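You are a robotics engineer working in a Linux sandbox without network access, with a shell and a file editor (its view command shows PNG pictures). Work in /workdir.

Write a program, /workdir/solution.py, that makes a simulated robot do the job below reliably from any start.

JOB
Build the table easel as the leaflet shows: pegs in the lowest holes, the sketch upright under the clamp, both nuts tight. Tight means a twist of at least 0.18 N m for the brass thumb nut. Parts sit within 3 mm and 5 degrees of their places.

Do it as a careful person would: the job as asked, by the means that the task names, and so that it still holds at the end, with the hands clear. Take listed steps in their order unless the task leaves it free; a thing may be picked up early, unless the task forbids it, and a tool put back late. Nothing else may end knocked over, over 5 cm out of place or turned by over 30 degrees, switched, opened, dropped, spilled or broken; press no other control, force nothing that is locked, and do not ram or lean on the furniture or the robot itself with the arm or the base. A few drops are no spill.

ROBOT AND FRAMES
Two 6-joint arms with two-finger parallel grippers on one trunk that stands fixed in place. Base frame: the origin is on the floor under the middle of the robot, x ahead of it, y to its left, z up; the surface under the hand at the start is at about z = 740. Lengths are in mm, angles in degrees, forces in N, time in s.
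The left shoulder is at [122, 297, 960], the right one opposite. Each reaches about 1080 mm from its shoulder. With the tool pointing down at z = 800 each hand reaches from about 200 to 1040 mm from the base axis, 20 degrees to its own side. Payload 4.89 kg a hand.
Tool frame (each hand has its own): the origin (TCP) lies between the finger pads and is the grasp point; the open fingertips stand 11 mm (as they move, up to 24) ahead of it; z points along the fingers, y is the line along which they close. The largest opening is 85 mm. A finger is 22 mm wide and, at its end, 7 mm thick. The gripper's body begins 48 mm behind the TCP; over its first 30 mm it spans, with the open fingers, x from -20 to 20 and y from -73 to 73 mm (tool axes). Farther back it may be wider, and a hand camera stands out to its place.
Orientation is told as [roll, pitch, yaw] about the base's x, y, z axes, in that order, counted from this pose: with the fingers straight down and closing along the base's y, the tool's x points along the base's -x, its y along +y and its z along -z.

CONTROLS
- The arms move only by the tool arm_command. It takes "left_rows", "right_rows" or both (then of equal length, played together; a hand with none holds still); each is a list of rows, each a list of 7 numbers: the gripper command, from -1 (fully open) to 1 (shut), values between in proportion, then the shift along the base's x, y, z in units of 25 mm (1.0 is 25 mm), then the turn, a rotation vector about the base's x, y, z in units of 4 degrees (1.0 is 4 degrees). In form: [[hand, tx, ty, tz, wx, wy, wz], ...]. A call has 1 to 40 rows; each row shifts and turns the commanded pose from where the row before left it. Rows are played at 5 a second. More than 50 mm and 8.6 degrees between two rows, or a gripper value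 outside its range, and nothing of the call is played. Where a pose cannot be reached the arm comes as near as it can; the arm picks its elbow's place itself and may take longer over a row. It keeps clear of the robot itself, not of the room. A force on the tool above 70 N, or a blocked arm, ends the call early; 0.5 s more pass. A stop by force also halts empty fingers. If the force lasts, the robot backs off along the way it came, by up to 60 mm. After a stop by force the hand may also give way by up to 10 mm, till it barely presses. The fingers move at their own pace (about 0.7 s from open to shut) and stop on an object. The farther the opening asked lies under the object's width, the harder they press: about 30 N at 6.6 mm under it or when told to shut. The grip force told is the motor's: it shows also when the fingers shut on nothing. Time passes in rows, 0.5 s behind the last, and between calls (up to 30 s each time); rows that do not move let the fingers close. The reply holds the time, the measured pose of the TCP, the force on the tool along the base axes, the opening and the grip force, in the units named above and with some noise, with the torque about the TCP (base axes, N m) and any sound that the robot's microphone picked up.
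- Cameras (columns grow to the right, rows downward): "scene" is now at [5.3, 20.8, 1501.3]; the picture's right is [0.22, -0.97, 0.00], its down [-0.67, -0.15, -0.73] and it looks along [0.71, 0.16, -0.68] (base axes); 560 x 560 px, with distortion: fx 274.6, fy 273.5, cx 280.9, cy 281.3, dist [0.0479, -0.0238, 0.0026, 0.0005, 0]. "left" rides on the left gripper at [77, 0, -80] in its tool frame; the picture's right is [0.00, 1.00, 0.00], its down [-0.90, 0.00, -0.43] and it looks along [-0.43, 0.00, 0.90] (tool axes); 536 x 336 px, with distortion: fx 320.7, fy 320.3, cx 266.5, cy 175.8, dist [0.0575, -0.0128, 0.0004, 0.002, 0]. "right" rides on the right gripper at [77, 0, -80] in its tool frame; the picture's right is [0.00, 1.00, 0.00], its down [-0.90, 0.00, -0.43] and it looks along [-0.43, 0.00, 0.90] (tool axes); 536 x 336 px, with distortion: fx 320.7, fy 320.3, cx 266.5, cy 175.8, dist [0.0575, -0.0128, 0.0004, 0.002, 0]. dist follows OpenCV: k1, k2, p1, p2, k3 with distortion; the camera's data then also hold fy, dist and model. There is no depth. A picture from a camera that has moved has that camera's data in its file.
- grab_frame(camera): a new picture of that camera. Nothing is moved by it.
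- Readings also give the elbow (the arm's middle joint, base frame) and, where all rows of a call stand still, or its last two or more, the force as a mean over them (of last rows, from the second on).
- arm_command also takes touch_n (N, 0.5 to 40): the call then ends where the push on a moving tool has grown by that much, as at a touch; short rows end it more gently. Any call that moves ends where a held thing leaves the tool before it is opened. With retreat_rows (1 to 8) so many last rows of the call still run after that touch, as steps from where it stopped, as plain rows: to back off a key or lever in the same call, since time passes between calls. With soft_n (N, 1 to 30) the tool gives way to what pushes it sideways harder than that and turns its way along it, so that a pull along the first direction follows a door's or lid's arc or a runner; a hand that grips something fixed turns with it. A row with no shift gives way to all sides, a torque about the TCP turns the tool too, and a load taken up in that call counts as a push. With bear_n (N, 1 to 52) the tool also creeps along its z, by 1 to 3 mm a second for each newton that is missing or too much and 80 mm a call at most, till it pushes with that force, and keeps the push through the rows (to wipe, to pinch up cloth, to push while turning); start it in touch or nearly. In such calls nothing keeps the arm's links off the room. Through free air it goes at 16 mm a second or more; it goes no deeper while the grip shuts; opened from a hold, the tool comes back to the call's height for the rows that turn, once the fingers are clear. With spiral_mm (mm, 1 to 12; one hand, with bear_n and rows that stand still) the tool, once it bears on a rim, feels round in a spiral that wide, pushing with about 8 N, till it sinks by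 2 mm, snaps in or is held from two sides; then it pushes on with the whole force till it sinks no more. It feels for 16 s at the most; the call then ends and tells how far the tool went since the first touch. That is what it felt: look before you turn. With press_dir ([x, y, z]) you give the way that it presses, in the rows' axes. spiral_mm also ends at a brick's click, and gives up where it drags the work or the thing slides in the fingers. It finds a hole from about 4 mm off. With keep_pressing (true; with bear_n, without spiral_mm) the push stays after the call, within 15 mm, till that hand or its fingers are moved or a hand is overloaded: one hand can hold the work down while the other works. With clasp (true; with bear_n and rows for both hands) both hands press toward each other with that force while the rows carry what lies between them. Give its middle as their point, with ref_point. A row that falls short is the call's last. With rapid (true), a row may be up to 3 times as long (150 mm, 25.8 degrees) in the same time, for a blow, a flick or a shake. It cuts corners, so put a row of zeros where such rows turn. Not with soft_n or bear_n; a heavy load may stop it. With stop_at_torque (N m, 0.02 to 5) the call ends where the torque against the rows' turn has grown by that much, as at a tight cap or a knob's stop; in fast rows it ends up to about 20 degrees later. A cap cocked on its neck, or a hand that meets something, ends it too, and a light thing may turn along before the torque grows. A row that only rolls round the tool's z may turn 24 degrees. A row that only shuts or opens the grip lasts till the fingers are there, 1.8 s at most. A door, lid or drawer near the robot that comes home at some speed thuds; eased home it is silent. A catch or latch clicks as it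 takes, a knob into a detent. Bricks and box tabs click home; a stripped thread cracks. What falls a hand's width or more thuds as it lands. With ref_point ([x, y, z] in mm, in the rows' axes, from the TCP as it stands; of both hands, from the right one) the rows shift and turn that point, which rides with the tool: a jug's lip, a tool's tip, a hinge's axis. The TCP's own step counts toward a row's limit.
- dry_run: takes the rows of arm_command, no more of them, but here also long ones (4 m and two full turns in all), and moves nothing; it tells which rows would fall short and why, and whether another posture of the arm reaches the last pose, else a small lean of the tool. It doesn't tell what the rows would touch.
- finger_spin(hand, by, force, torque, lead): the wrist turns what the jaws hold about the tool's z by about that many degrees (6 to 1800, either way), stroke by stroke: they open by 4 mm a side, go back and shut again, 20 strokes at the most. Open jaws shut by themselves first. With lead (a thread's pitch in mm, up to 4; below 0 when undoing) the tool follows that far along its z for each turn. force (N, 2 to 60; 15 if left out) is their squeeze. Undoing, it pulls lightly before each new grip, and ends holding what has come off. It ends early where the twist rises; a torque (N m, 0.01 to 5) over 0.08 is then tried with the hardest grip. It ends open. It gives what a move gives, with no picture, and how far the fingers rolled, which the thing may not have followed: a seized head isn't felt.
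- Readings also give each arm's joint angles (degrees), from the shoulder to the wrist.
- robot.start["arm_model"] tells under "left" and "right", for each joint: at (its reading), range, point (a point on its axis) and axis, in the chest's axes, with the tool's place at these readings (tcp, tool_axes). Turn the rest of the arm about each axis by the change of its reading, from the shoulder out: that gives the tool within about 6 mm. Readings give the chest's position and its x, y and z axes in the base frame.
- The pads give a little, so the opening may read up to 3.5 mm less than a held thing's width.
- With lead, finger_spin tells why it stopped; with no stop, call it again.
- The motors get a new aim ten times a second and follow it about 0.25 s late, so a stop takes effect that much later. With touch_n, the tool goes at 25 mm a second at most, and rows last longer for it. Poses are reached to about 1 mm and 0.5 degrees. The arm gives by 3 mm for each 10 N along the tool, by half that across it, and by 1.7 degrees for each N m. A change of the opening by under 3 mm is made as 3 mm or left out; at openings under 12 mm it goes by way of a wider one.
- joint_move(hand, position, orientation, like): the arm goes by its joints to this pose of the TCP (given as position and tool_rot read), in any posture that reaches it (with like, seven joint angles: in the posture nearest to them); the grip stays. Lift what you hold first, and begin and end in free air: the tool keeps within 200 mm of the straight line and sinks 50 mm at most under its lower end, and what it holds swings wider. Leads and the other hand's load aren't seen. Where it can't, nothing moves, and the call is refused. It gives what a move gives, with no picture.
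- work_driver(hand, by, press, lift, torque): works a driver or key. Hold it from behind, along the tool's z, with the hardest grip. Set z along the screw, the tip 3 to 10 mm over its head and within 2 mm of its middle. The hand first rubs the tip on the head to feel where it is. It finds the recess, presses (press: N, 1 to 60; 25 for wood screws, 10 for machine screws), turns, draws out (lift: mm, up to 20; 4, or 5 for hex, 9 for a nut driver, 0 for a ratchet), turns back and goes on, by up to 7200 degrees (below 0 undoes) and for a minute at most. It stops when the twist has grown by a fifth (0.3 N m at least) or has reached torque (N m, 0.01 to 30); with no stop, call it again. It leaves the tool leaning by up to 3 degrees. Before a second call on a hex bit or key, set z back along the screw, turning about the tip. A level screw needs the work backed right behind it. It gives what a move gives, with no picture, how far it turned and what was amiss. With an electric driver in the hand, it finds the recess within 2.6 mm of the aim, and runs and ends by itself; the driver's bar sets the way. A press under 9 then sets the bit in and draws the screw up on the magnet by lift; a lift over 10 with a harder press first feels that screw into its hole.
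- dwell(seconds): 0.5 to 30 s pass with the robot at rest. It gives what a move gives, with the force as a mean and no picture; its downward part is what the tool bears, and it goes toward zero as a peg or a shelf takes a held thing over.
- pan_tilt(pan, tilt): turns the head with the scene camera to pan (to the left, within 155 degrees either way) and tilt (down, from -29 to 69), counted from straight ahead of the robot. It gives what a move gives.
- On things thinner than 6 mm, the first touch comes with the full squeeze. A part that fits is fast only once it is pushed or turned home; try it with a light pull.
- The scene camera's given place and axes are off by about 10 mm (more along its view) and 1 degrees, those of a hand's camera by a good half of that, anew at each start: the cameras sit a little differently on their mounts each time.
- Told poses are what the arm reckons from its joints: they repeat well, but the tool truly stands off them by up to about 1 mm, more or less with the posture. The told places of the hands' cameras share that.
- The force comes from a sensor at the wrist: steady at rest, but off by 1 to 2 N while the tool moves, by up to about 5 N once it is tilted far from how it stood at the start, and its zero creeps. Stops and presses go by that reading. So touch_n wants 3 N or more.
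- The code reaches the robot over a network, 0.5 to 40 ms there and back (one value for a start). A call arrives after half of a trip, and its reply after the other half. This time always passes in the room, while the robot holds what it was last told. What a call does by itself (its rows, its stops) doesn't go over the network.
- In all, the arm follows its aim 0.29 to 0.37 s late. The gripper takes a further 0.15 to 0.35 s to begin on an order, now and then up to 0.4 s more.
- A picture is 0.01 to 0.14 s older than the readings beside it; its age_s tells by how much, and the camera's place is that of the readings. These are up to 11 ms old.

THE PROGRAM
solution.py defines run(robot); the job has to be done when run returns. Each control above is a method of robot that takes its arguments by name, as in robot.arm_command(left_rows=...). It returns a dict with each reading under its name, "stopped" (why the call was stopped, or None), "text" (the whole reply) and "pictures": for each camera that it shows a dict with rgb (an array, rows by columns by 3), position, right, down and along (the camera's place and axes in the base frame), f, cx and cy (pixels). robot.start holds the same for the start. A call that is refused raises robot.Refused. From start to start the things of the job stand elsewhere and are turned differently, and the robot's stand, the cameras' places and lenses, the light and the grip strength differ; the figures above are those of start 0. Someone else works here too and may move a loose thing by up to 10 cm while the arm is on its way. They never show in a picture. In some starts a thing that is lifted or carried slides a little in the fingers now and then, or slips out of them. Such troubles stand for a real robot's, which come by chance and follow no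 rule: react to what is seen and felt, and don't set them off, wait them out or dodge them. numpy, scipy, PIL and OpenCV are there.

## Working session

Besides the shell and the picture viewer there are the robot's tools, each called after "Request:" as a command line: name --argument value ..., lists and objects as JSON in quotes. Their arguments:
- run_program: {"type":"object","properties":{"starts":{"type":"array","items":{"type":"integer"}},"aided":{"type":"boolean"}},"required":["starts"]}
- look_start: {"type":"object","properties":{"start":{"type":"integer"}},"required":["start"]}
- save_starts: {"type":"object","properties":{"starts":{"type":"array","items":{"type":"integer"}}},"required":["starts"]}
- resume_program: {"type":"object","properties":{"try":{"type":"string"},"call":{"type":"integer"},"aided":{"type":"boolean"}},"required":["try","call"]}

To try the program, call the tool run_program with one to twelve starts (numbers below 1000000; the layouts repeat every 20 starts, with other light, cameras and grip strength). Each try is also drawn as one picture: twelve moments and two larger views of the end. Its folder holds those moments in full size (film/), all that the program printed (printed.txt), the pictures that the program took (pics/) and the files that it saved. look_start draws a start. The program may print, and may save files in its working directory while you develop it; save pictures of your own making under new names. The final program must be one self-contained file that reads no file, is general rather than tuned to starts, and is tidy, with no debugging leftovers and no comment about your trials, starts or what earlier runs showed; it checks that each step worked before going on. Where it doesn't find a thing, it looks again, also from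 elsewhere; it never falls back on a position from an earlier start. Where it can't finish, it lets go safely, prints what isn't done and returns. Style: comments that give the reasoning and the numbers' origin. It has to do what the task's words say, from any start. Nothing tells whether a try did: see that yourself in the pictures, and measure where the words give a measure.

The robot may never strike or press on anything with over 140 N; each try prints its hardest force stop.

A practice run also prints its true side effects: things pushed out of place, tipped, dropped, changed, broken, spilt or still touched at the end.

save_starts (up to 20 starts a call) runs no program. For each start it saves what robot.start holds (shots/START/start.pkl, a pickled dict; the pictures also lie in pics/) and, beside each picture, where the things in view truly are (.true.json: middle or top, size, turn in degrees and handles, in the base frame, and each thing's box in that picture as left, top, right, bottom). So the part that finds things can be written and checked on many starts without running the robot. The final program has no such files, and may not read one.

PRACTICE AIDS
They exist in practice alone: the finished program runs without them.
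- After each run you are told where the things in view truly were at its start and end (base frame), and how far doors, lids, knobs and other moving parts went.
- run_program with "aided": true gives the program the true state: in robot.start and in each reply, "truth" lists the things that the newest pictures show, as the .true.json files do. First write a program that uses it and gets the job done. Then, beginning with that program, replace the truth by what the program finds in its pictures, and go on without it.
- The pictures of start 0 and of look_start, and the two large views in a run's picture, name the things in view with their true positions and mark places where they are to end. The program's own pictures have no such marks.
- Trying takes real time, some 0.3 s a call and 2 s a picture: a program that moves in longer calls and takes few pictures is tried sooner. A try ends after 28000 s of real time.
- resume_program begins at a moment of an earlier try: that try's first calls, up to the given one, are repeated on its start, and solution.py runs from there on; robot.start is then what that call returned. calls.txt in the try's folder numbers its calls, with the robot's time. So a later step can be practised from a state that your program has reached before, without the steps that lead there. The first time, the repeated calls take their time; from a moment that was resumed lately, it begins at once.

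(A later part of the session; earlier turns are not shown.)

```bash
cd /workdir/dev && cat x_dev.py t_plan.py t_dbg.py offline.py vw.py mont.py ed.py
```

```text
import pickle,os,time,base64
np.set_printoptions(precision=2,suppress=True,linewidth=200)
DEV={'n':0,'W':None,'shots':True}
def log(*a):
    W=DEV['W']; t=max(x.reply['time_s'] for x in W.arms) if W else 0
    print('%6.1f'%t,*[('%.2f'%x if isinstance(x,float) else x) for x in a],flush=True,file=DEV.setdefault('file',None) or DEV.update(file=open('log.txt','w')) or DEV['file'])
def heard(a):
    if DEV['W'] and extra(a): log('   #',a.side,extra(a),a.force,a.width)
def shot(name,v,things,screens=(),s=2):
    if not DEV['shots']: return
    v=copy.copy(v); v.load=[]
    im=cv2.resize(v.rgb[:,:,::-1],None,fx=s,fy=s,interpolation=cv2.INTER_CUBIC)
    for th in things:
        t=Trace(v,th.shape,inv(v.pose)@th.pose,[*screens,*[b for o in things if o is not th for b in o.solids()]]).search(2.5); m=t.match(np.zeros(len(t.uv)),1)[0]
        for p,mm in zip(t.uv,m): cv2.circle(im,tuple((((p+.5)*s-.5)*16).round().astype(int)),14,(0,255,0) if abs(mm)<.7 else (255,0,0) if abs(mm)<2 else (0,0,255),-1,cv2.LINE_AA,4)
    DEV['n']+=1; cv2.imwrite('s%03d_%s.jpg'%(DEV['n'],name),im,[cv2.IMWRITE_JPEG_QUALITY,88])
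def keep(v):
    W=DEV['W']; DEV['v']=DEV.get('v',0)+1
    if W.base is not None and DEV['shots']:
        pickle.dump(dict(rgb=v.rgb,f=v.f[0],fy=v.f[1],cx=v.c[0],cy=v.c[1],dist=v.dist,tool=v.tool,width=v.width,side=v.arm.side,mount=v.arm.mount,teal=v.arm.teal,table=W.table,top=W.top,time=v.arm.reply['time_s'],
            things=[(t.kind,t.pose,t.place,t.held) for t in W.things if t.kind in SHAPES]),open('v%03d.pkl'%DEV['v'],'wb'))
    return v
def extra(a): return [l for l in a.reply['text'].split('\n') if not l.startswith(('left','right','chest','head','time_s'))] or ''
def checkpoint(W,step):
    st=dict(step=step,table=W.table,top=W.top,things=[(t.kind,t.pose,t.place) for t in W.things],arms=[(a.mount,a.teal,a.opening,a.aim) for a in W.arms],time=max(x.reply['time_s'] for x in W.arms))
    pickle.dump(st,open('state_%02d.pkl'%(step+100*DEV.setdefault(step,0)),'wb')); log('== checkpoint',step+100*DEV[step]); DEV[step]+=1
def restore(W,st):
    W.table,W.top=st['table'],st['top']; W.things=[]
    for k,p,pl in st['things']:
        p=twist(untwist(p)); t=Thing(k,p); t.place=pl; W.things.append(t)
        if pl is not None and k!='base' and k!='cup':
            if abs(gap(pl@(rx(-90) if k=='peg' else shift()),FEET)[1]%30-15)>14.9 and abs((inv(FEET)@pl)[2,2]-(k!='peg'))<1e-6: t.place=EASEL@inv(FEET)@pl
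            t.pose=W.base.pose@t.place
        if k=='base': W.base=t
    for a,(m,te,o,aim) in zip(W.arms,st['arms']): a.mount,a.teal,a.opening,a.aim=m,te,o,aim
    B=[t for t in W.things if t.kind=='block']
    if B:
        dz=W.table-B[0].pose[2,3]
        for t in W.loose('washer')+W.loose('nut')+B: t.pose=moved(t.pose,(0,0,dz))
    return st['step']
# kinematic rehearsal of the whole job on the surveyed layouts
from offline import *
import time,traceback
g=load('x_dev.py'); globals().update(g); DEV['shots']=False; g['extra']=lambda a:''
def play(self,poses,**o):
    if poses: self.aim=self.pose=poses[-1]
    self.width=self.grip.width if self.load else self.opening
    self.robot.rows+=len(poses)
Arm.play=play; Arm.look=lambda s:None
def jaws(self,o):
    self.opening=o; self.width=o or self.robot.w
Arm.jaws=jaws
class Sim(Job):
    def sight(s,arm,thing): pass
    def in_hand(s,arm,v): return 1
    def take(s,thing,hold):
        hold.arm.robot.w=hold.grip.width; s.note+=' %s:%s%.0f'%(thing.kind[:3],hold.arm.side[0].upper(),hold.merit); Job.take(s,thing,hold)
    def set_down(s,arm,spot):
        t=arm.load; Job.set_down(s,arm,spot); t.pose=spot; s.note+='>(%d,%d)'%tuple(spot[:2,3])
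    def seat(s,arm,turned):
        t=arm.load; f=FITTINGS[t.kind]; goal=s.base.pose@turned
        s.travel(arm,s.station(goal,inv(t.held),f,f.looks[0]))
        if t.kind=='peg': h=s.other(arm); s.brace(h,[goal@shift(0,0,d)@inv(t.held) for d in (46,0)]); h.line(h.way_out)
        arm.line(goal@shift(0,0,f.stop)@inv(t.held)); s.let_go(arm,arm.aim@shift(0,0,-50)); t.place=EASEL@inv(FEET)@turned if t.kind=='upright' else turned; t.pose=s.base.pose@t.place; s.park(s.other(arm))
V='-v' in sys.argv
g['log']=print if V else lambda *a:setattr(W,'note',W.note+' [%d|%d,%d,%d]'%a[1:5]) if a[0]=='  brace' else None
for s in [int(a) for a in sys.argv[1:] if a!='-v']:
    t0=time.time(); r=FakeRobot(s); r.rows=0; W=Sim(r); W.note=''; lay=pickle.load(open(f'lay{s}.pkl','rb')); W.top=lay['top']
    W.things=[Thing(k,T) for k,T in lay['things'] if k not in('nut','washer')]; W.base=W.things[0]; W.base.place=shift(); W.table=W.base.pose[2,3]
    B=[t for t in W.things if t.kind=='block'][0]
    if B.pose[1,0]>0: B.pose=B.pose@rz(180)
    B.pose=moved(B.pose,(0,0,W.table-B.pose[2,3]))
    W.things+=[Thing(k,B.pose@T) for k in('nut','washer') for T in SEATS[k]]
    for t in W.things:
        low=t.outline()[:,2].min()-W.table
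        if abs(low)<4: t.pose=moved(t.pose,(0,0,-low))
    try:
        W.place_base(); W.note+=' base(%d,%d,%d)'%(*W.base.pose[:2,3],heading(W.base.pose[:3,0])+90)
        W.prepare(); W.note+=' |'
        for k,p in STEPS: W.build(k,p)
    except Trouble as e: W.note+='  !!!! '+str(e)
    print(s,W.note,'rows',r.rows,'%.0fs'%(time.time()-t0),flush=True)
from offline import *
g=load('x_dev.py'); globals().update(g); g['log']=lambda *a:None; g['extra']=lambda a:''
def world(s):
    r=FakeRobot(s); W=Job(r); lay=pickle.load(open(f'lay{s}.pkl','rb')); W.top=lay['top']
    W.things=[Thing(k,T) for k,T in lay['things'] if k not in('nut','washer')]; W.base=W.things[0]; W.base.place=shift(); W.table=W.base.pose[2,3]
    B=[t for t in W.things if t.kind=='block'][0]
    if B.pose[1,0]>0: B.pose=B.pose@rz(180)
    B.pose=moved(B.pose,(0,0,W.table-B.pose[2,3]))
    W.things+=[Thing(k,B.pose@T) for k in('nut','washer') for T in SEATS[k]]
    for t in W.things:
        low=t.outline()[:,2].min()-W.table
        if abs(low)<4: t.pose=moved(t.pose,(0,0,-low))
    return W
import pickle,glob,sys,os
class FakeRobot:
    class Refused(Exception): pass
    def __init__(s,n=0): s.start=pickle.load(open(f'/workdir/shots/{n}/start.pkl','rb'))
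def load(*extra):
    g={}
    src=''.join(open(p).read() for p in sorted(glob.glob('/workdir/dev/p[0-9]*_*.py')))
    for e in extra: src+='\n\n'+open('/workdir/dev/'+e).read()
    open('/tmp/all_%d.py'%os.getpid(),'w').write(src)
    exec(compile(src,'/tmp/all_%d.py'%os.getpid(),'exec'),g); return g
def views(g,s,W):
    out=[]
    for d in pickle.load(open(glob.glob(f'/workdir/runs/01[45]_start{s}/survey.pkl')[0],'rb')):
        a=W.arms[d['side']=='right']; a.pose,a.width=d['tool'],d['width']
        out.append(g['View'](dict(rgb=d['rgb'],f=d['f'][0],fy=d['f'][1],cx=d['c'][0],cy=d['c'][1],dist=d['dist']),a))
    return out
# offline access to the views kept by a dev run
import pickle,glob,offline
g=offline.load('x_dev.py'); globals().update({k:v for k,v in g.items() if not k.startswith('__')})
g['log']=lambda *a:print(*[('%.2f'%x if isinstance(x,float) else x) for x in a]); g['extra']=lambda a:''
def load(run,n):
    d=pickle.load(open(glob.glob(f'/workdir/runs/{run}*/v{n:03d}.pkl')[0] if isinstance(n,int) else n,'rb'))
    W=Job(offline.FakeRobot(0)); a=W.arms[d['side']=='right']; DEV['W']=W
    a.mount,a.teal,a.pose,a.aim,a.width,a.opening=d['mount'],d['teal'],d['tool'],d['tool'],d['width'],d['width']
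    W.table,W.top=d['table'],d['top']
    for k,p,pl,h in d['things']:
        t=Thing(k,p); t.place,t.held=pl,h; W.things.append(t)
        if k=='base': W.base=t
        if h is not None: a.load=t
    W.solids()
    return W,a,View(d,a)
def zoom(v,things,at,half=45,s=7,screens=()):
    c=v.project(at)[0].round().astype(int); x0,y0=np.clip(c-half,0,v.size-2*half)
    im=cv2.resize(np.ascontiguousarray(v.rgb[y0:y0+2*half,x0:x0+2*half,::-1]),None,fx=s,fy=s,interpolation=cv2.INTER_CUBIC)
    for th in things:
        t=Trace(v,th.shape,inv(v.pose)@th.pose,[*screens,*[b for o in things if o is not th for b in o.solids()]]).search(2.5); m=t.match(np.zeros(len(t.uv)),1)[0]
        for p,mm in zip(t.uv,m): cv2.circle(im,tuple((((p-[x0,y0]+.5)*s-.5)*16).round().astype(int)),26,(0,255,0) if abs(mm)<.7 else (255,0,0) if abs(mm)<2 else (0,0,255),-1,cv2.LINE_AA,4)
    return im
import sys,cv2,numpy as np
def mont(files,out,cols=3,scale=1.0,flip=True,crop=None,gain=1.0):
    ims=[]
    for f in files:
        im=cv2.imread(f) if isinstance(f,str) else f
        if flip: im=im[::-1,::-1]
        if crop: im=im[crop[1]:crop[3],crop[0]:crop[2]]
        im=cv2.resize(np.ascontiguousarray(im),None,fx=scale,fy=scale,interpolation=cv2.INTER_CUBIC if scale>=1 else cv2.INTER_AREA)
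        im=np.clip(im*gain,0,255).astype(np.uint8)
        if isinstance(f,str): cv2.putText(im,f.split('/')[-1][:-4],(4,14),0,.5,(0,255,255),1)
        ims.append(im)
    H=max(i.shape[0] for i in ims);W=max(i.shape[1] for i in ims)
    ims=[cv2.copyMakeBorder(i,0,H-i.shape[0],0,W-i.shape[1],0) for i in ims]
    while len(ims)%cols: ims.append(np.zeros_like(ims[0]))
    cv2.imwrite(out,np.vstack([np.hstack(ims[i:i+cols]) for i in range(0,len(ims),cols)]))
def sub(f,old,new):
    s=open(f).read(); assert s.count(old)==1,(f,old,s.count(old)); open(f,'w').write(s.replace(old,new))
def between(f,a,b,new):
    s=open(f).read(); i=s.index(a); j=s.index(b,i) if b else len(s); open(f,'w').write(s[:i]+new+s[j:])
```

```bash
cd /workdir/dev && python3 build.py && df -h /workdir | tail -1 && du -sh /workdir/runs
```

```text
1818 lines
/dev/vda        252G  2.0G   80G   3% /
536M	/workdir/runs
```

Request:
run_program --starts '[40,42,43,46,47,48]'

```text
start 40: the program ran to its end; ended at 360 s after 203 calls; force stops 0; side effects: ez peg1 is still touched; picture: runs/026_start40/film.png
truly, at the start (base frame, mm): easel base middle [752.0, 100.0, 770.0], turned 88.0 degrees; canvas ledge middle [644.0, 440.0, 749.0], turned -88.0 degrees; sketched canvas middle [778.0, -161.0, 811.0], turned -98.0 degrees; canvas clamp middle [729.0, 328.0, 749.0], turned -80.0 degrees; top rail middle [807.0, 420.0, 746.0], turned -88.0 degrees; steel water cup middle [534.0, 151.0, 765.0], turned -10.0 degrees; easel upright middle [515.0, 489.0, 748.0], turned 4.0 degrees; ledge peg middle [927.0, -76.0, 764.0], turned 23.0 degrees; brass washer middle [533.0, -111.0, 769.0], turned -97.0 degrees; easel upright middle [579.0, 470.0, 748.0], turned -2.0 degrees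; ledge peg middle [609.0, -35.0, 764.0], turned -93.0 degrees; brass washer middle [527.0, -166.0, 769.0], turned -97.0 degrees; brass thumb nut middle [514.0, -240.0, 767.0], turned -97.0 degrees; brass thumb nut middle [569.0, -246.0, 767.0], turned -97.0 degrees; small parts block middle [549.0, -183.0, 754.0], turned -97.0 degrees; canvas holder middle [778.0, -161.0, 755.0], turned -98.0 degrees
truly, at the end (base frame, mm): easel base middle [612.0, 106.0, 770.0], turned -115.0 degrees; canvas ledge middle [644.0, 440.0, 749.0], turned -88.0 degrees; sketched canvas middle [778.0, -161.0, 811.0], turned -98.0 degrees; canvas clamp middle [729.0, 328.0, 749.0], turned -80.0 degrees; top rail middle [807.0, 420.0, 746.0], turned -88.0 degrees; steel water cup middle [522.0, 157.0, 765.0], turned -12.0 degrees; easel upright middle [397.0, -463.0, 1135.0], turned 92.0 degrees; ledge peg middle [927.0, -76.0, 764.0], turned 23.0 degrees; brass washer middle [533.0, -111.0, 769.0], turned -97.0 degrees; easel upright middle [679.0, 140.0, 888.0], turned -115.0 degrees; ledge peg middle [462.0, -460.0, 1137.0], turned -94.0 degrees; brass washer middle [527.0, -166.0, 769.0], turned -97.0 degrees; brass thumb nut middle [514.0, -240.0, 767.0], turned -97.0 degrees; brass thumb nut middle [569.0, -246.0, 767.0], turned -97.0 degrees
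While fitting the upright: the upright sticks 20 mm short of its place.
While fitting the peg: the peg sticks 5 mm short of its place.
While fitting the peg: the peg met something on the way down.
While fitting the peg: the peg met something on the way down.

start 42: the program ran to its end; ended at 1083 s after 462 calls; force stops 0; side effects: none; picture: runs/026_start42/film.png
truly, at the start (base frame, mm): easel base middle [864.0, -30.0, 770.0], turned -2.0 degrees; canvas ledge middle [744.0, 293.0, 749.0], turned -91.0 degrees; sketched canvas middle [898.0, -240.0, 811.0], turned -118.0 degrees; canvas clamp middle [908.0, 265.0, 749.0], turned -95.0 degrees; top rail middle [805.0, 100.0, 746.0], turned 169.0 degrees; steel water cup middle [670.0, 77.0, 765.0], turned 1.0 degrees; easel upright middle [594.0, 305.0, 748.0], turned 0.0 degrees; ledge peg middle [685.0, -205.0, 764.0], turned -137.0 degrees; brass washer middle [677.0, -278.0, 769.0], turned -87.0 degrees; easel upright middle [665.0, 318.0, 748.0], turned 6.0 degrees; ledge peg middle [690.0, -41.0, 764.0], turned -59.0 degrees; brass washer middle [679.0, -333.0, 769.0], turned -87.0 degrees; brass thumb nut middle [679.0, -408.0, 767.0], turned -87.0 degrees; brass thumb nut middle [735.0, -405.0, 767.0], turned -87.0 degrees; small parts block middle [704.0, -346.0, 754.0], turned -87.0 degrees; canvas holder middle [898.0, -240.0, 755.0], turned -118.0 degrees
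truly, at the end (base frame, mm): easel base middle [632.0, -40.0, 770.0], turned -89.0 degrees; canvas ledge middle [662.0, -39.0, 846.0], turned -89.0 degrees; sketched canvas middle [665.0, -37.0, 912.0], turned -89.0 degrees; canvas clamp middle [687.0, -39.0, 976.0], turned -89.0 degrees; top rail middle [702.0, -39.0, 998.0], turned -89.0 degrees; steel water cup middle [583.0, -122.0, 774.0], turned 31.0 degrees; easel upright middle [678.0, 20.0, 888.0], turned -90.0 degrees; easel upright middle [680.0, -99.0, 888.0], turned -89.0 degrees; ledge peg middle [652.0, -99.0, 831.0], turned 74.0 degrees; brass thumb nut middle [703.0, 21.0, 1014.0], turned 115.0 degrees; brass thumb nut middle [704.0, -99.0, 1014.0], turned -99.0 degrees
While fitting the ledge: the ledge is not where it was.

start 43: the program crashed; ended at 108 s after 59 calls; force stops 0; side effects: none; picture: runs/026_start43/film.png
truly, at the start (base frame, mm): easel base middle [697.0, 21.0, 770.0], turned -61.0 degrees; canvas ledge middle [695.0, 394.0, 749.0], turned 89.0 degrees; sketched canvas middle [832.0, -257.0, 811.0], turned -76.0 degrees; canvas clamp middle [789.0, 333.0, 749.0], turned -89.0 degrees; top rail middle [853.0, 297.0, 746.0], turned -91.0 degrees; steel water cup middle [726.0, -384.0, 765.0], turned -4.0 degrees; easel upright middle [537.0, 342.0, 748.0], turned 12.0 degrees; ledge peg middle [878.0, -40.0, 764.0], turned -96.0 degrees; brass washer middle [568.0, -176.0, 769.0], turned -89.0 degrees; easel upright middle [610.0, 311.0, 748.0], turned 2.0 degrees; ledge peg middle [899.0, -111.0, 764.0], turned 118.0 degrees; brass washer middle [569.0, -231.0, 769.0], turned -89.0 degrees; brass thumb nut middle [567.0, -306.0, 767.0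], turned -89.0 degrees; brass thumb nut middle [623.0, -305.0, 767.0], turned -89.0 degrees; small parts block middle [593.0, -246.0, 754.0], turned -89.0 degrees; canvas holder middle [832.0, -257.0, 755.0], turned -76.0 degrees
truly, at the end (base frame, mm): easel base middle [661.0, 12.0, 770.0], turned -71.0 degrees; canvas ledge middle [695.0, 394.0, 749.0], turned 89.0 degrees; sketched canvas middle [832.0, -257.0, 811.0], turned -76.0 degrees; canvas clamp middle [789.0, 333.0, 749.0], turned -89.0 degrees; top rail middle [853.0, 297.0, 746.0], turned -91.0 degrees; steel water cup middle [726.0, -384.0, 765.0], turned -4.0 degrees; easel upright middle [537.0, 342.0, 748.0], turned 12.0 degrees; ledge peg middle [878.0, -40.0, 764.0], turned -96.0 degrees; brass washer middle [568.0, -176.0, 769.0], turned -89.0 degrees; easel upright middle [610.0, 311.0, 748.0], turned 2.0 degrees; ledge peg middle [899.0, -111.0, 764.0], turned 118.0 degrees; brass washer middle [569.0, -231.0, 769.0], turned -89.0 degrees; brass thumb nut middle [567.0, -306.0, 767.0], turned -89.0 degrees; brass thumb nut middle [623.0, -305.0, 767.0], turned -89.0 degrees; small parts block middle [593.0, -246.0, 754.0], turned -89.0 degrees; canvas holder middle [832.0, -257.0, 755.0], turned -76.0 degrees
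While setting the base: the left arm stopped on its way: stopped in row 5 (left hand): the held thing left the tool; the commanded pose is now the measured one.
Traceback (most recent call last):
  File "solution.py", line 1759, in run
    job.survey(troubles)
    ~~~~~~~~~~^^^^^^^^^^
  File "solution.py", line 1386, in survey
    move, edges = fit(views, parts, guess, FROM_AFAR, (), (14, 8, 4, 2.5))
                  ~~~^^^^^^^^^^^^^^^^^^^^^^^^^^^^^^^^^^^^^^^^^^^^^^^^^^^^^
  File "solution.py", line 900, in fit
    x, traces = adjust([(v, t.shape, [*screens, *(s for o in things if o is not t for s in o.solids())]) for v, t in pairs],
                ~~~~~~^^^^^^^^^^^^^^^^^^^^^^^^^^^^^^^^^^^^^^^^^^^^^^^^^^^^^^^^^^^^^^^^^^^^^^^^^^^^^^^^^^^^^^^^^^^^^^^^^^^^^^
  File "solution.py", line 474, in adjust
    start, x0 = np.concatenate(across(x)), x.copy()
                ~~~~~~~~~~~~~~^^^^^^^^^^^
ValueError: need at least one array to concatenate

start 46: the program ran to its end; ended at 512 s after 267 calls; force stops 0; side effects: none; picture: runs/026_start46/film.png
truly, at the start (base frame, mm): easel base middle [816.0, 26.0, 770.0], turned -82.0 degrees; canvas ledge middle [752.0, 315.0, 749.0], turned -89.0 degrees; sketched canvas middle [828.0, -266.0, 811.0], turned -109.0 degrees; canvas clamp middle [822.0, 295.0, 749.0], turned -90.0 degrees; top rail middle [879.0, 314.0, 746.0], turned -90.0 degrees; steel water cup middle [669.0, 1.0, 765.0], turned -102.0 degrees; easel upright middle [575.0, 291.0, 748.0], turned 7.0 degrees; ledge peg middle [767.0, -135.0, 764.0], turned -99.0 degrees; brass washer middle [640.0, -261.0, 769.0], turned -90.0 degrees; easel upright middle [639.0, 329.0, 748.0], turned 5.0 degrees; ledge peg middle [695.0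, -151.0, 764.0], turned 86.0 degrees; brass washer middle [640.0, -316.0, 769.0], turned -90.0 degrees; brass thumb nut middle [636.0, -391.0, 767.0], turned -90.0 degrees; brass thumb nut middle [692.0, -391.0, 767.0], turned -90.0 degrees; small parts block middle [664.0, -331.0, 754.0], turned -90.0 degrees; canvas holder middle [828.0, -266.0, 755.0], turned -109.0 degrees
truly, at the end (base frame, mm): easel base middle [637.0, -48.0, 770.0], turned -87.0 degrees; canvas ledge middle [752.0, 315.0, 749.0], turned -89.0 degrees; sketched canvas middle [828.0, -266.0, 811.0], turned -109.0 degrees; canvas clamp middle [822.0, 295.0, 749.0], turned -90.0 degrees; top rail middle [879.0, 314.0, 746.0], turned -90.0 degrees; steel water cup middle [600.0, -480.0, 765.0], turned -102.0 degrees; easel upright middle [681.0, 14.0, 888.0], turned -87.0 degrees; ledge peg middle [659.0, -106.0, 832.0], turned -39.0 degrees; brass washer middle [640.0, -261.0, 769.0], turned -90.0 degrees; easel upright middle [686.0, -105.0, 888.0], turned -87.0 degrees; ledge peg middle [599.0, -133.0, 760.0], turned 158.0 degrees; brass washer middle [640.0, -316.0, 769.0], turned -90.0 degrees; brass thumb nut middle [636.0, -391.0, 767.0], turned -90.0 degrees; brass thumb nut middle [692.0, -391.0, 767.0], turned -90.0 degrees
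While fitting the upright: the upright sticks 5 mm short of its place.
While fitting the peg: the left arm stopped on its way: stopped in row 20 (left hand): the held thing left the tool; the commanded pose is now the measured one.
While fitting the peg: no hand can bring a peg to its place.
While fitting the peg: no hand can bring a peg to its place.

start 47: the program ran to its end; ended at 1070 s after 476 calls; force stops 0; side effects: none; picture: runs/026_start47/film.png
truly, at the start (base frame, mm): easel base middle [677.0, -16.0, 770.0], turned -66.0 degrees; canvas ledge middle [650.0, 279.0, 749.0], turned -86.0 degrees; sketched canvas middle [709.0, -315.0, 811.0], turned -109.0 degrees; canvas clamp middle [726.0, 270.0, 749.0], turned -90.0 degrees; top rail middle [802.0, 309.0, 746.0], turned -73.0 degrees; steel water cup middle [470.0, -336.0, 765.0], turned 32.0 degrees; easel upright middle [497.0, 214.0, 748.0], turned 9.0 degrees; ledge peg middle [833.0, -71.0, 764.0], turned 4.0 degrees; brass washer middle [553.0, -217.0, 769.0], turned -93.0 degrees; easel upright middle [581.0, 326.0, 748.0], turned -4.0 degrees; ledge peg middle [866.0, -226.0, 764.0], turned -84.0 degrees; brass washer middle [550.0, -272.0, 769.0], turned -93.0 degrees; brass thumb nut middle [543.0, -347.0, 767.0], turned -93.0 degrees; brass thumb nut middle [599.0, -349.0, 767.0], turned -93.0 degrees; small parts block middle [574.0, -288.0, 754.0], turned -93.0 degrees; canvas holder middle [709.0, -315.0, 755.0], turned -109.0 degrees
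truly, at the end (base frame, mm): easel base middle [605.0, 1.0, 770.0], turned -107.0 degrees; canvas ledge middle [633.0, -7.0, 846.0], turned -107.0 degrees; sketched canvas middle [638.0, -6.0, 912.0], turned -107.0 degrees; canvas clamp middle [656.0, -15.0, 976.0], turned -107.0 degrees; top rail middle [669.0, -19.0, 999.0], turned -107.0 degrees; steel water cup middle [532.0, -63.0, 774.0], turned 44.0 degrees; easel upright middle [631.0, -69.0, 888.0], turned -108.0 degrees; easel upright middle [666.0, 45.0, 888.0], turned -108.0 degrees; ledge peg middle [605.0, -61.0, 831.0], turned 67.0 degrees; brass thumb nut middle [689.0, 38.0, 1014.0], turned 88.0 degrees; brass thumb nut middle [654.0, -76.0, 1014.0], turned -117.0 degrees
While fitting the upright: the upright sticks 21 mm short of its place.

start 48: the program crashed; ended at 822 s after 494 calls; force stops 0; side effects: none; picture: runs/026_start48/film.png
truly, at the start (base frame, mm): easel base middle [692.0, -49.0, 770.0], turned 160.0 degrees; canvas ledge middle [723.0, 120.0, 749.0], turned 179.0 degrees; sketched canvas middle [800.0, -282.0, 811.0], turned -69.0 degrees; canvas clamp middle [715.0, 286.0, 749.0], turned -109.0 degrees; top rail middle [811.0, 295.0, 746.0], turned -85.0 degrees; steel water cup middle [491.0, 28.0, 765.0], turned -113.0 degrees; easel upright middle [476.0, 262.0, 748.0], turned 8.0 degrees; ledge peg middle [869.0, -120.0, 764.0], turned -12.0 degrees; brass washer middle [617.0, -220.0, 769.0], turned -96.0 degrees; easel upright middle [536.0, 330.0, 748.0], turned -1.0 degrees; ledge peg middle [522.0, -54.0, 764.0], turned 177.0 degrees; brass washer middle [611.0, -274.0, 769.0], turned -96.0 degrees; brass thumb nut middle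 [599.0, -349.0, 767.0], turned -96.0 degrees; brass thumb nut middle [654.0, -355.0, 767.0], turned -96.0 degrees; small parts block middle [633.0, -292.0, 754.0], turned -96.0 degrees; canvas holder middle [800.0, -282.0, 755.0], turned -69.0 degrees
truly, at the end (base frame, mm): easel base middle [632.0, -50.0, 770.0], turned -90.0 degrees; canvas ledge middle [662.0, -50.0, 846.0], turned -90.0 degrees; sketched canvas middle [667.0, -50.0, 912.0], turned -90.0 degrees; canvas clamp middle [687.0, -51.0, 976.0], turned -90.0 degrees; top rail middle [701.0, -50.0, 998.0], turned 90.0 degrees; steel water cup middle [491.0, 28.0, 765.0], turned -113.0 degrees; easel upright middle [679.0, 10.0, 888.0], turned -90.0 degrees; ledge peg middle [651.0, 10.0, 832.0], turned 88.0 degrees; brass washer middle [618.0, -220.0, 769.0], turned -97.0 degrees; easel upright middle [679.0, -110.0, 888.0], turned -90.0 degrees; brass washer middle [702.0, 10.0, 1005.0], turned 1.0 degrees; brass thumb nut middle [598.0, -349.0, 767.0], turned -96.0 degrees; brass thumb nut middle [654.0, -355.0, 767.0], turned -96.0 degrees; small parts block middle [633.0, -292.0, 754.0], turned -96.0 degrees; canvas holder middle [800.0, -282.0, 755.0], turned -69.0 degrees
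While fitting the peg: the peg sticks 17 mm short of its place.
While fitting the washer: the fingers did not close on the washer.
While fitting the washer: the fingers did not close on the washer.
While fitting the washer: the fingers did not close on the washer.
Traceback (most recent call last):
  File "solution.py", line 1772, in run
    job.park(arm)
    ~~~~~~~~^^^^^
  File "solution.py", line 1132, in park
    self.travel(arm, arm.rest)
    ~~~~~~~~~~~^^^^^^^^^^^^^^^
  File "solution.py", line 840, in travel
    raise Trouble("the %s arm stopped on its way: %s" % (arm.side, stopped))
<run_path>.Trouble: the right arm stopped on its way: stopped in row 3 (right hand): the held thing left the tool; the commanded pose is now the measured one
```

```bash
cd /workdir/runs && cut -c1-220 026_start40/log.txt | grep -v "  spot\|  found\|  seat " | head -230
```

```text
   3.2   arrived 1.02 0.17
  20.8   arrived 1.17 0.14
  35.3 first sight 0.89 [(array([ 2.74, -3.41,  7.74,  0.28,  0.41, -0.29]), np.float64(741.9967881071647)), (array([ 2.41, -2.24,  7.52, -0.42,  0.46,  0.29]), np.float64(740.3311430412674))]
  35.3 == checkpoint 0
  35.3 take base left merit 0.0 cost 0.0 opening 60
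  60.1   arrived 0.81 0.22
  63.8   arrived 1.80 0.16
  63.8 sight base [-0.21 -0.52  0.89  0.   -0.   -0.01] 0.98
  66.8   down [-0.53  0.18 -0.72 -0.1   0.    0.02] [-0.2  0.   0.7] None 
  68.6   shut [-0.53  0.2  -0.62  0.1  -0.11 -0.06] 38.10 38.50 [-0.53 -0.27  1.23]
  77.8   arrived 1.39 0.30
  77.8   in hand [ 0.04  0.21 -0.3  -0.11 -0.04  0.06] 0.95
  81.6    # left ["stopped in row 16 (left hand): the force on the tool changed by as much as was asked; the commanded pose now lies on the row's line, as far along as the tool got"] [-0.2  0.5 -6.2] 38.10
  81.6   set down [-0.01  0.28  0.82] [ 0.1  0.3 -6. ] stopped in row 16 (left hand): the force on the tool changed by as much as was asked; the commanded pose now lies on the row's line, as far along as the tool got
  84.7 == checkpoint 1
  98.9 measure left 5 0.96 [ 1.44 -2.58  9.46  0.45  0.6  -0.54] [650.47 109.96 740.63] -109.93
 103.0   arrived 1.22 0.22
 117.4 measure right 5 0.94 [ 2.01 -0.24  4.09 -0.24  0.45  0.07] [649.4  111.81 741.91] -109.96
 117.4 == checkpoint 2
 117.4 == checkpoint 3
 117.4 take upright left merit -0.4 cost 0.0 opening 44
 126.9   arrived 1.75 0.22
 130.8   arrived 0.75 0.31
 130.8 sight upright [ 0.38  0.39 -0.96  0.    0.   -0.08] 0.88
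 133.8   down [ 0.88  0.81  0.21  0.04 -0.3  -0.11] [-0.5 -1.2 -0.9] None 
 135.6   shut [ 0.8   0.81  0.27  0.04 -0.3  -0.11] 21.90 39.20 [-0.47 -1.12 -0.54]
 142.5   arrived 0.86 0.30
 142.5   in hand [-0.91 -0.54  0.97  0.06  0.05 -0.03] 0.79
 142.5   easel [ 2.61  1.91  0.04 -0.   -0.    0.02] 0.96
 142.5   mate [-0.01  0.02  0.03  0.06  0.   -0.01] 0.96 top [ 0. -0.  0.]
 143.9   in hand [-0.92 -0.12  0.95 -0.06  1.35  0.03] 0.82
 143.9   mate [ 0.06  0.09 -0.08 -0.01  0.03 -0.03] 0.97 top [-0.  0. -0.]
 148.4      [ 0.19 -0.54 36.95 -0.33  0.09  0.05] [0. 0. 0.] [0. 0. 0.] 21.90
 149.3      [ 0.26 -1.08 35.01 -0.33  0.09  0.05] [-0.03  0.17  2.2 ] [-0.02 -0.03  0.04] 21.90
 150.2      [ 0.32 -1.15 35.02 -0.43  0.09  0.05] [0.1  1.76 6.59] [-0.02 -0.03  0.05] 21.90
 151.1      [ 0.45 -1.1  34.61 -0.73  0.01  0.11] [ 0.49  1.87 10.03] [-0.09 -0.11  0.07] 21.90
 151.1   stuck 0 0 34.61
 156.4      [-0.43 -0.28 37.67 -0.03 -0.16  0.14] [0. 0. 0.] [0. 0. 0.] 21.90
 157.3      [-0.33 -0.63 35.5  -0.03 -0.16  0.14] [0.05 0.45 0.02] [-0.03  0.02 -0.  ] 21.90
 158.2      [ 0.11  0.36 32.89 -0.03 -0.16  0.14] [ 0.1  -0.21  0.44] [-0.02 -0.01  0.  ] 21.90
 159.0      [-0.04 -0.35 29.86 -0.03 -0.16  0.14] [-0.27  0.46  0.12] [-0.03 -0.02  0.02] 21.90
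 160.7      [ 0.09 -1.1  20.45 -0.63 -0.12 -0.12] [-0.41  0.44 14.75] [-0.1  -0.04 -0.12] 21.90
 160.7   stuck 1.90 0.00 20.45
 160.7 TROUBLE the upright sticks 20 mm short of its place
 167.9   arrived 1.13 0.18
 167.9   in hand [-0.21 -0.08  0.06  0.06  0.8  -0.05] 0.87
 172.6    # left ["stopped in row 18 (left hand): the force on the tool changed by as much as was asked; the commanded pose now lies on the row's line, as far along as the tool got"] [ 0.2 -1.6 -1.2] 21.90
 172.6   set down [ 0.02 -0.96 -2.88] [ 0.  -1.6  0.8] stopped in row 18 (left hand): the force on the tool changed by as much as was asked; the commanded pose now lies on the row's line, as far along as the tool got
 194.8   arrived 0.71 0.76
 209.0 == checkpoint 103
 209.0 take upright left merit 0.0 cost 0.0 opening 44
 223.9   arrived 0.67 0.14
 227.7   arrived 1.03 0.41
 227.7 sight upright [ 1.2   1.47 -0.84  0.    0.   -0.25] 0.87
 230.7   down [-0.11  1.05  0.11 -0.17  0.   -0.03] [-0.3 -1.5 -0.6] None 
 232.4   shut [-0.19  1.05  0.17 -0.17  0.   -0.03] 21.90 38.70 [-0.18 -1.35 -0.33]
 239.2   arrived 0.93 0.20
 239.2   in hand [-1.11 -0.57  0.82  0.16 -0.09 -0.11] 0.89
 239.2   easel [2.11 1.14 0.09 0.   0.   0.51] 0.94
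 239.2   mate [-0.01 -0.03 -0.04 -0.03 -0.04  0.03] 0.94 top [ 0. -0.  0.]
 240.6   in hand [-0.87 -0.12  0.86 -0.07  1.26  0.05] 0.85
 240.6   mate [-0.03 -0.09 -0.18  0.01  0.06 -0.07] 0.96 top [0. 0. 0.]
 242.9      [ 0.69  0.46 37.09  0.26 -0.27  0.08] [0. 0. 0.] [0. 0. 0.] 21.90
 243.8      [ 0.6   0.08 35.13  0.26 -0.27  0.08] [-0.06 -0.11  0.12] [ 0.02 -0.    0.  ] 21.90
 244.8      [ 0.05  1.03 32.22  0.46 -0.19  0.02] [0.07 1.25 1.4 ] [ 0.16  0.02 -0.03] 21.90
 245.7      [ 0.26  1.13 29.36  0.46 -0.19  0.02] [-0.25  1.03  0.22] [ 0.1  -0.01  0.01] 21.90
 247.4      [ 0.78  0.81 11.74  0.36 -0.27  0.08] [-0.69 -0.27 -0.67] [-0.03 -0.08  0.06] 21.90
 248.7      [ 0.69  0.44  0.73  0.26 -0.27  0.08] [-0.45  0.33 -0.26] [ 0.01 -0.03  0.04] 21.90
 249.6      [ 0.33  0.72 -0.64  0.16 -0.29 -0.01] [ 0.64 -1.1   2.23] [-0.07 -0.09  0.04] 21.90
 250.5      [ 0.36  0.62 -0.63  0.16 -0.29 -0.01] [0.47 0.84 7.37] [ 0.12 -0.05  0.01] 21.90
 251.5      [ 0.3   0.06 -0.63 -0.24 -0.21 -0.08] [ 1.22  0.51 12.41] [ 0.09 -0.   -0.02] 21.90
 255.6   easel [-0.43 -0.1  -0.07 -0.   -0.   -0.09] 0.98
 255.6   result [-0.22  0.3  -0.5   0.28 -0.04  0.01] 0.95
 255.6 == checkpoint 4
 255.6 take upright left merit -3.0 cost 3.0 opening 44
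 259.9   arrived 0.86 0.23
 259.9 sight upright [ 1.22  1.72 -0.82  0.    0.   -0.18] 0.85
 262.9   down [-0.49  0.22  0.23  0.09  0.1   0.02] [-0.5 -0.4  0. ] None 
 264.8   shut [-0.58  0.23  0.18  0.14  0.1  -0.07] 21.90 38.50 [-0.44 -0.39  0.28]
 271.6   arrived 1.33 0.44
 271.6   in hand [-0.22 -0.58  0.8   0.18 -1.54 -0.29] 0.72
 271.6   easel [0.54 1.48 0.12 0.   0.   0.03] 0.95
 271.6   mate [-0.04  0.17  0.09 -0.01 -0.   -0.  ] 0.95 top [-0.  0. -0.]
 273.0   in hand [-0.2  -0.11  0.28 -0.02  0.36  0.05] 0.70
 273.0   mate [-0.01  0.08  0.01  0.16 -0.06  0.1 ] 0.93 top [-0.  0. -0.]
 277.5      [ 0.07  0.54 36.15  0.55  0.05 -0.29] [0. 0. 0.] [0. 0. 0.] 21.90
 278.4      [ 0.26  0.15 34.4   0.45  0.05 -0.29] [ 0.09  0.33 -0.16] [-0.03  0.01 -0.01] 21.90
 279.3      [-0.14  0.56 31.47  0.55 -0.02 -0.3 ] [0.94 0.35 0.04] [-0.    0.   -0.05] 21.90
 280.1      [ 0.25  0.31 28.8   0.25 -0.02 -0.3 ] [-0.78  0.72  0.17] [ 0.02  0.07 -0.02] 21.90
 281.9      [ 0.26  0.42 11.93  0.05 -0.2  -0.24] [0.42 1.19 1.51] [-0.12 -0.03  0.01] 21.90
 283.1      [ 0.21  0.55  2.68 -0.25 -0.2  -0.24] [0.63 3.57 6.47] [-0.19  0.01 -0.06] 21.90
 284.1      [ 0.2   0.67  0.03 -0.35  0.   -0.21] [0.3  1.19 4.76] [-0.11  0.03 -0.05] 21.90
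 284.9      [ 0.16  0.76 -0.39 -0.35  0.12 -0.28] [0.16 1.32 9.92] [-0.12  0.06  0.02] 21.90
 285.8      [ 0.35  0.33 -0.56 -0.85  0.07 -0.2 ] [ 0.84  1.72 16.15] [-0.21  0.07  0.05] 21.90
 289.9   easel [ 0.16 -0.74  0.88 -0.   -0.    0.11] 0.97
 289.9   result [ 0.3  -0.31 -0.57  0.37  0.   -0.01] 0.92
 289.9 == checkpoint 5
 289.9 take peg right merit -0.7 cost 0.0 opening 35
 293.5   arrived 1.30 0.22
 297.2   arrived 0.68 0.14
 297.2 sight peg [ 1.13 -0.93 -0.43 -0.   -0.    0.  ] 0.77
 300.2   down [-0.65 -0.24  0.92 -0.1   0.1   0.  ] [ 0.3 -2.5  0.6] None 
 302.1   shut [-0.55 -0.24  0.88 -0.1   0.1   0.  ] 14.00 39.00 [ 0.33 -2.32  0.65]
 309.9   arrived 0.54 0.27
 317.2   brace 60 108 -12 42 30 0
 321.0   braced [-0.13 -0.03 -1.81] [-5.51  5.45 33.28]
 321.0   in hand [ 0.1   0.02 -0.25  0.01  0.   -0.  ] 0.52
 321.0   easel [-3.18 -3.23 -1.14  0.   -0.   -0.27] 0.75
 321.0   mate [-0.24  0.06 -0.84  0.02  0.62 -0.01] 0.94 top [ 2.1  -0.03 -0.86]
 323.3   in hand [ 0.22 -0.04 -0.25  0.03  0.01 -0.01] 0.57
 323.3   mate [-0.37  0.53  0.46 -0.2  -0.05  0.  ] 0.77 top [ 1.54  1.24 -0.39]
 327.8      [-0.2  -0.03 17.95 -0.22 -0.09  0.14] [0. 0. 0.] [0. 0. 0.] 14.00
 328.7      [-0.62  0.02 15.19 -0.22 -0.09  0.14] [ 0.25 -0.22  0.25] [ 0.02  0.05 -0.  ] 14.00
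 329.6      [-0.57 -0.25 13.9  -0.12 -0.09  0.12] [0.29 0.59 3.08] [0.01 0.06 0.01] 14.00
 330.5      [-0.78 -0.27 11.75 -0.22 -0.09  0.14] [0.11 0.42 2.64] [ 0.01 -0.01 -0.02] 14.00
 331.4      [-0.77 -0.31 10.12 -0.22  0.01  0.13] [-0.72  0.17  4.74] [ 0.01 -0.04 -0.01] 14.00
 332.7      [-0.88 -0.32  4.88 -0.12 -0.09  0.17] [-0.13  0.79  6.67] [-0.01 -0.11 -0.  ] 14.00
 333.6     stopped None [-6.5 -1.2  3. ]
 333.6   stuck 0 0 4.88
 333.6 TROUBLE the peg sticks 5 mm short of its place
 342.6   arrived 1.00 0.46
 349.5   arrived 2.65 0.38
 349.5   in hand [ 0.21  0.11 -0.29 -0.02  0.    0.02] 0.38
 351.2    # right ["stopped in row 5 (right hand): the force on the tool changed by as much as was asked; the commanded pose now lies on the row's line, as far along as the tool got"] [-0.1 -2.2 -0.1] 14.00
 351.2   set down [ 0.41  0.05 24.93] [-0.1 -1.8 -0.1] stopped in row 5 (right hand): the force on the tool changed by as much as was asked; the commanded pose now lies on the row's line, as far along as the tool got
 351.2 TROUBLE the peg met something on the way down
 353.9   arrived 1.15 0.59
 353.9   in hand [ 0.08  0.05 -0.02 -0.01 -0.    0.01] 0.40
 355.6    # right ["stopped in row 5 (right hand): the force on the tool changed by as much as was asked; the commanded pose now lies on the row's line, as far along as the tool got"] [-0.4 -2.  -0.1] 14.00
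 355.6   set down [-0.57  0.2  24.82] [ 0.  -2.5  0.2] stopped in row 5 (right hand): the force on the tool changed by as much as was asked; the commanded pose now lies on the row's line, as far along as the tool got
 355.6 TROUBLE the peg met something on the way down
 359.6   arrived 0.55 0.30
```

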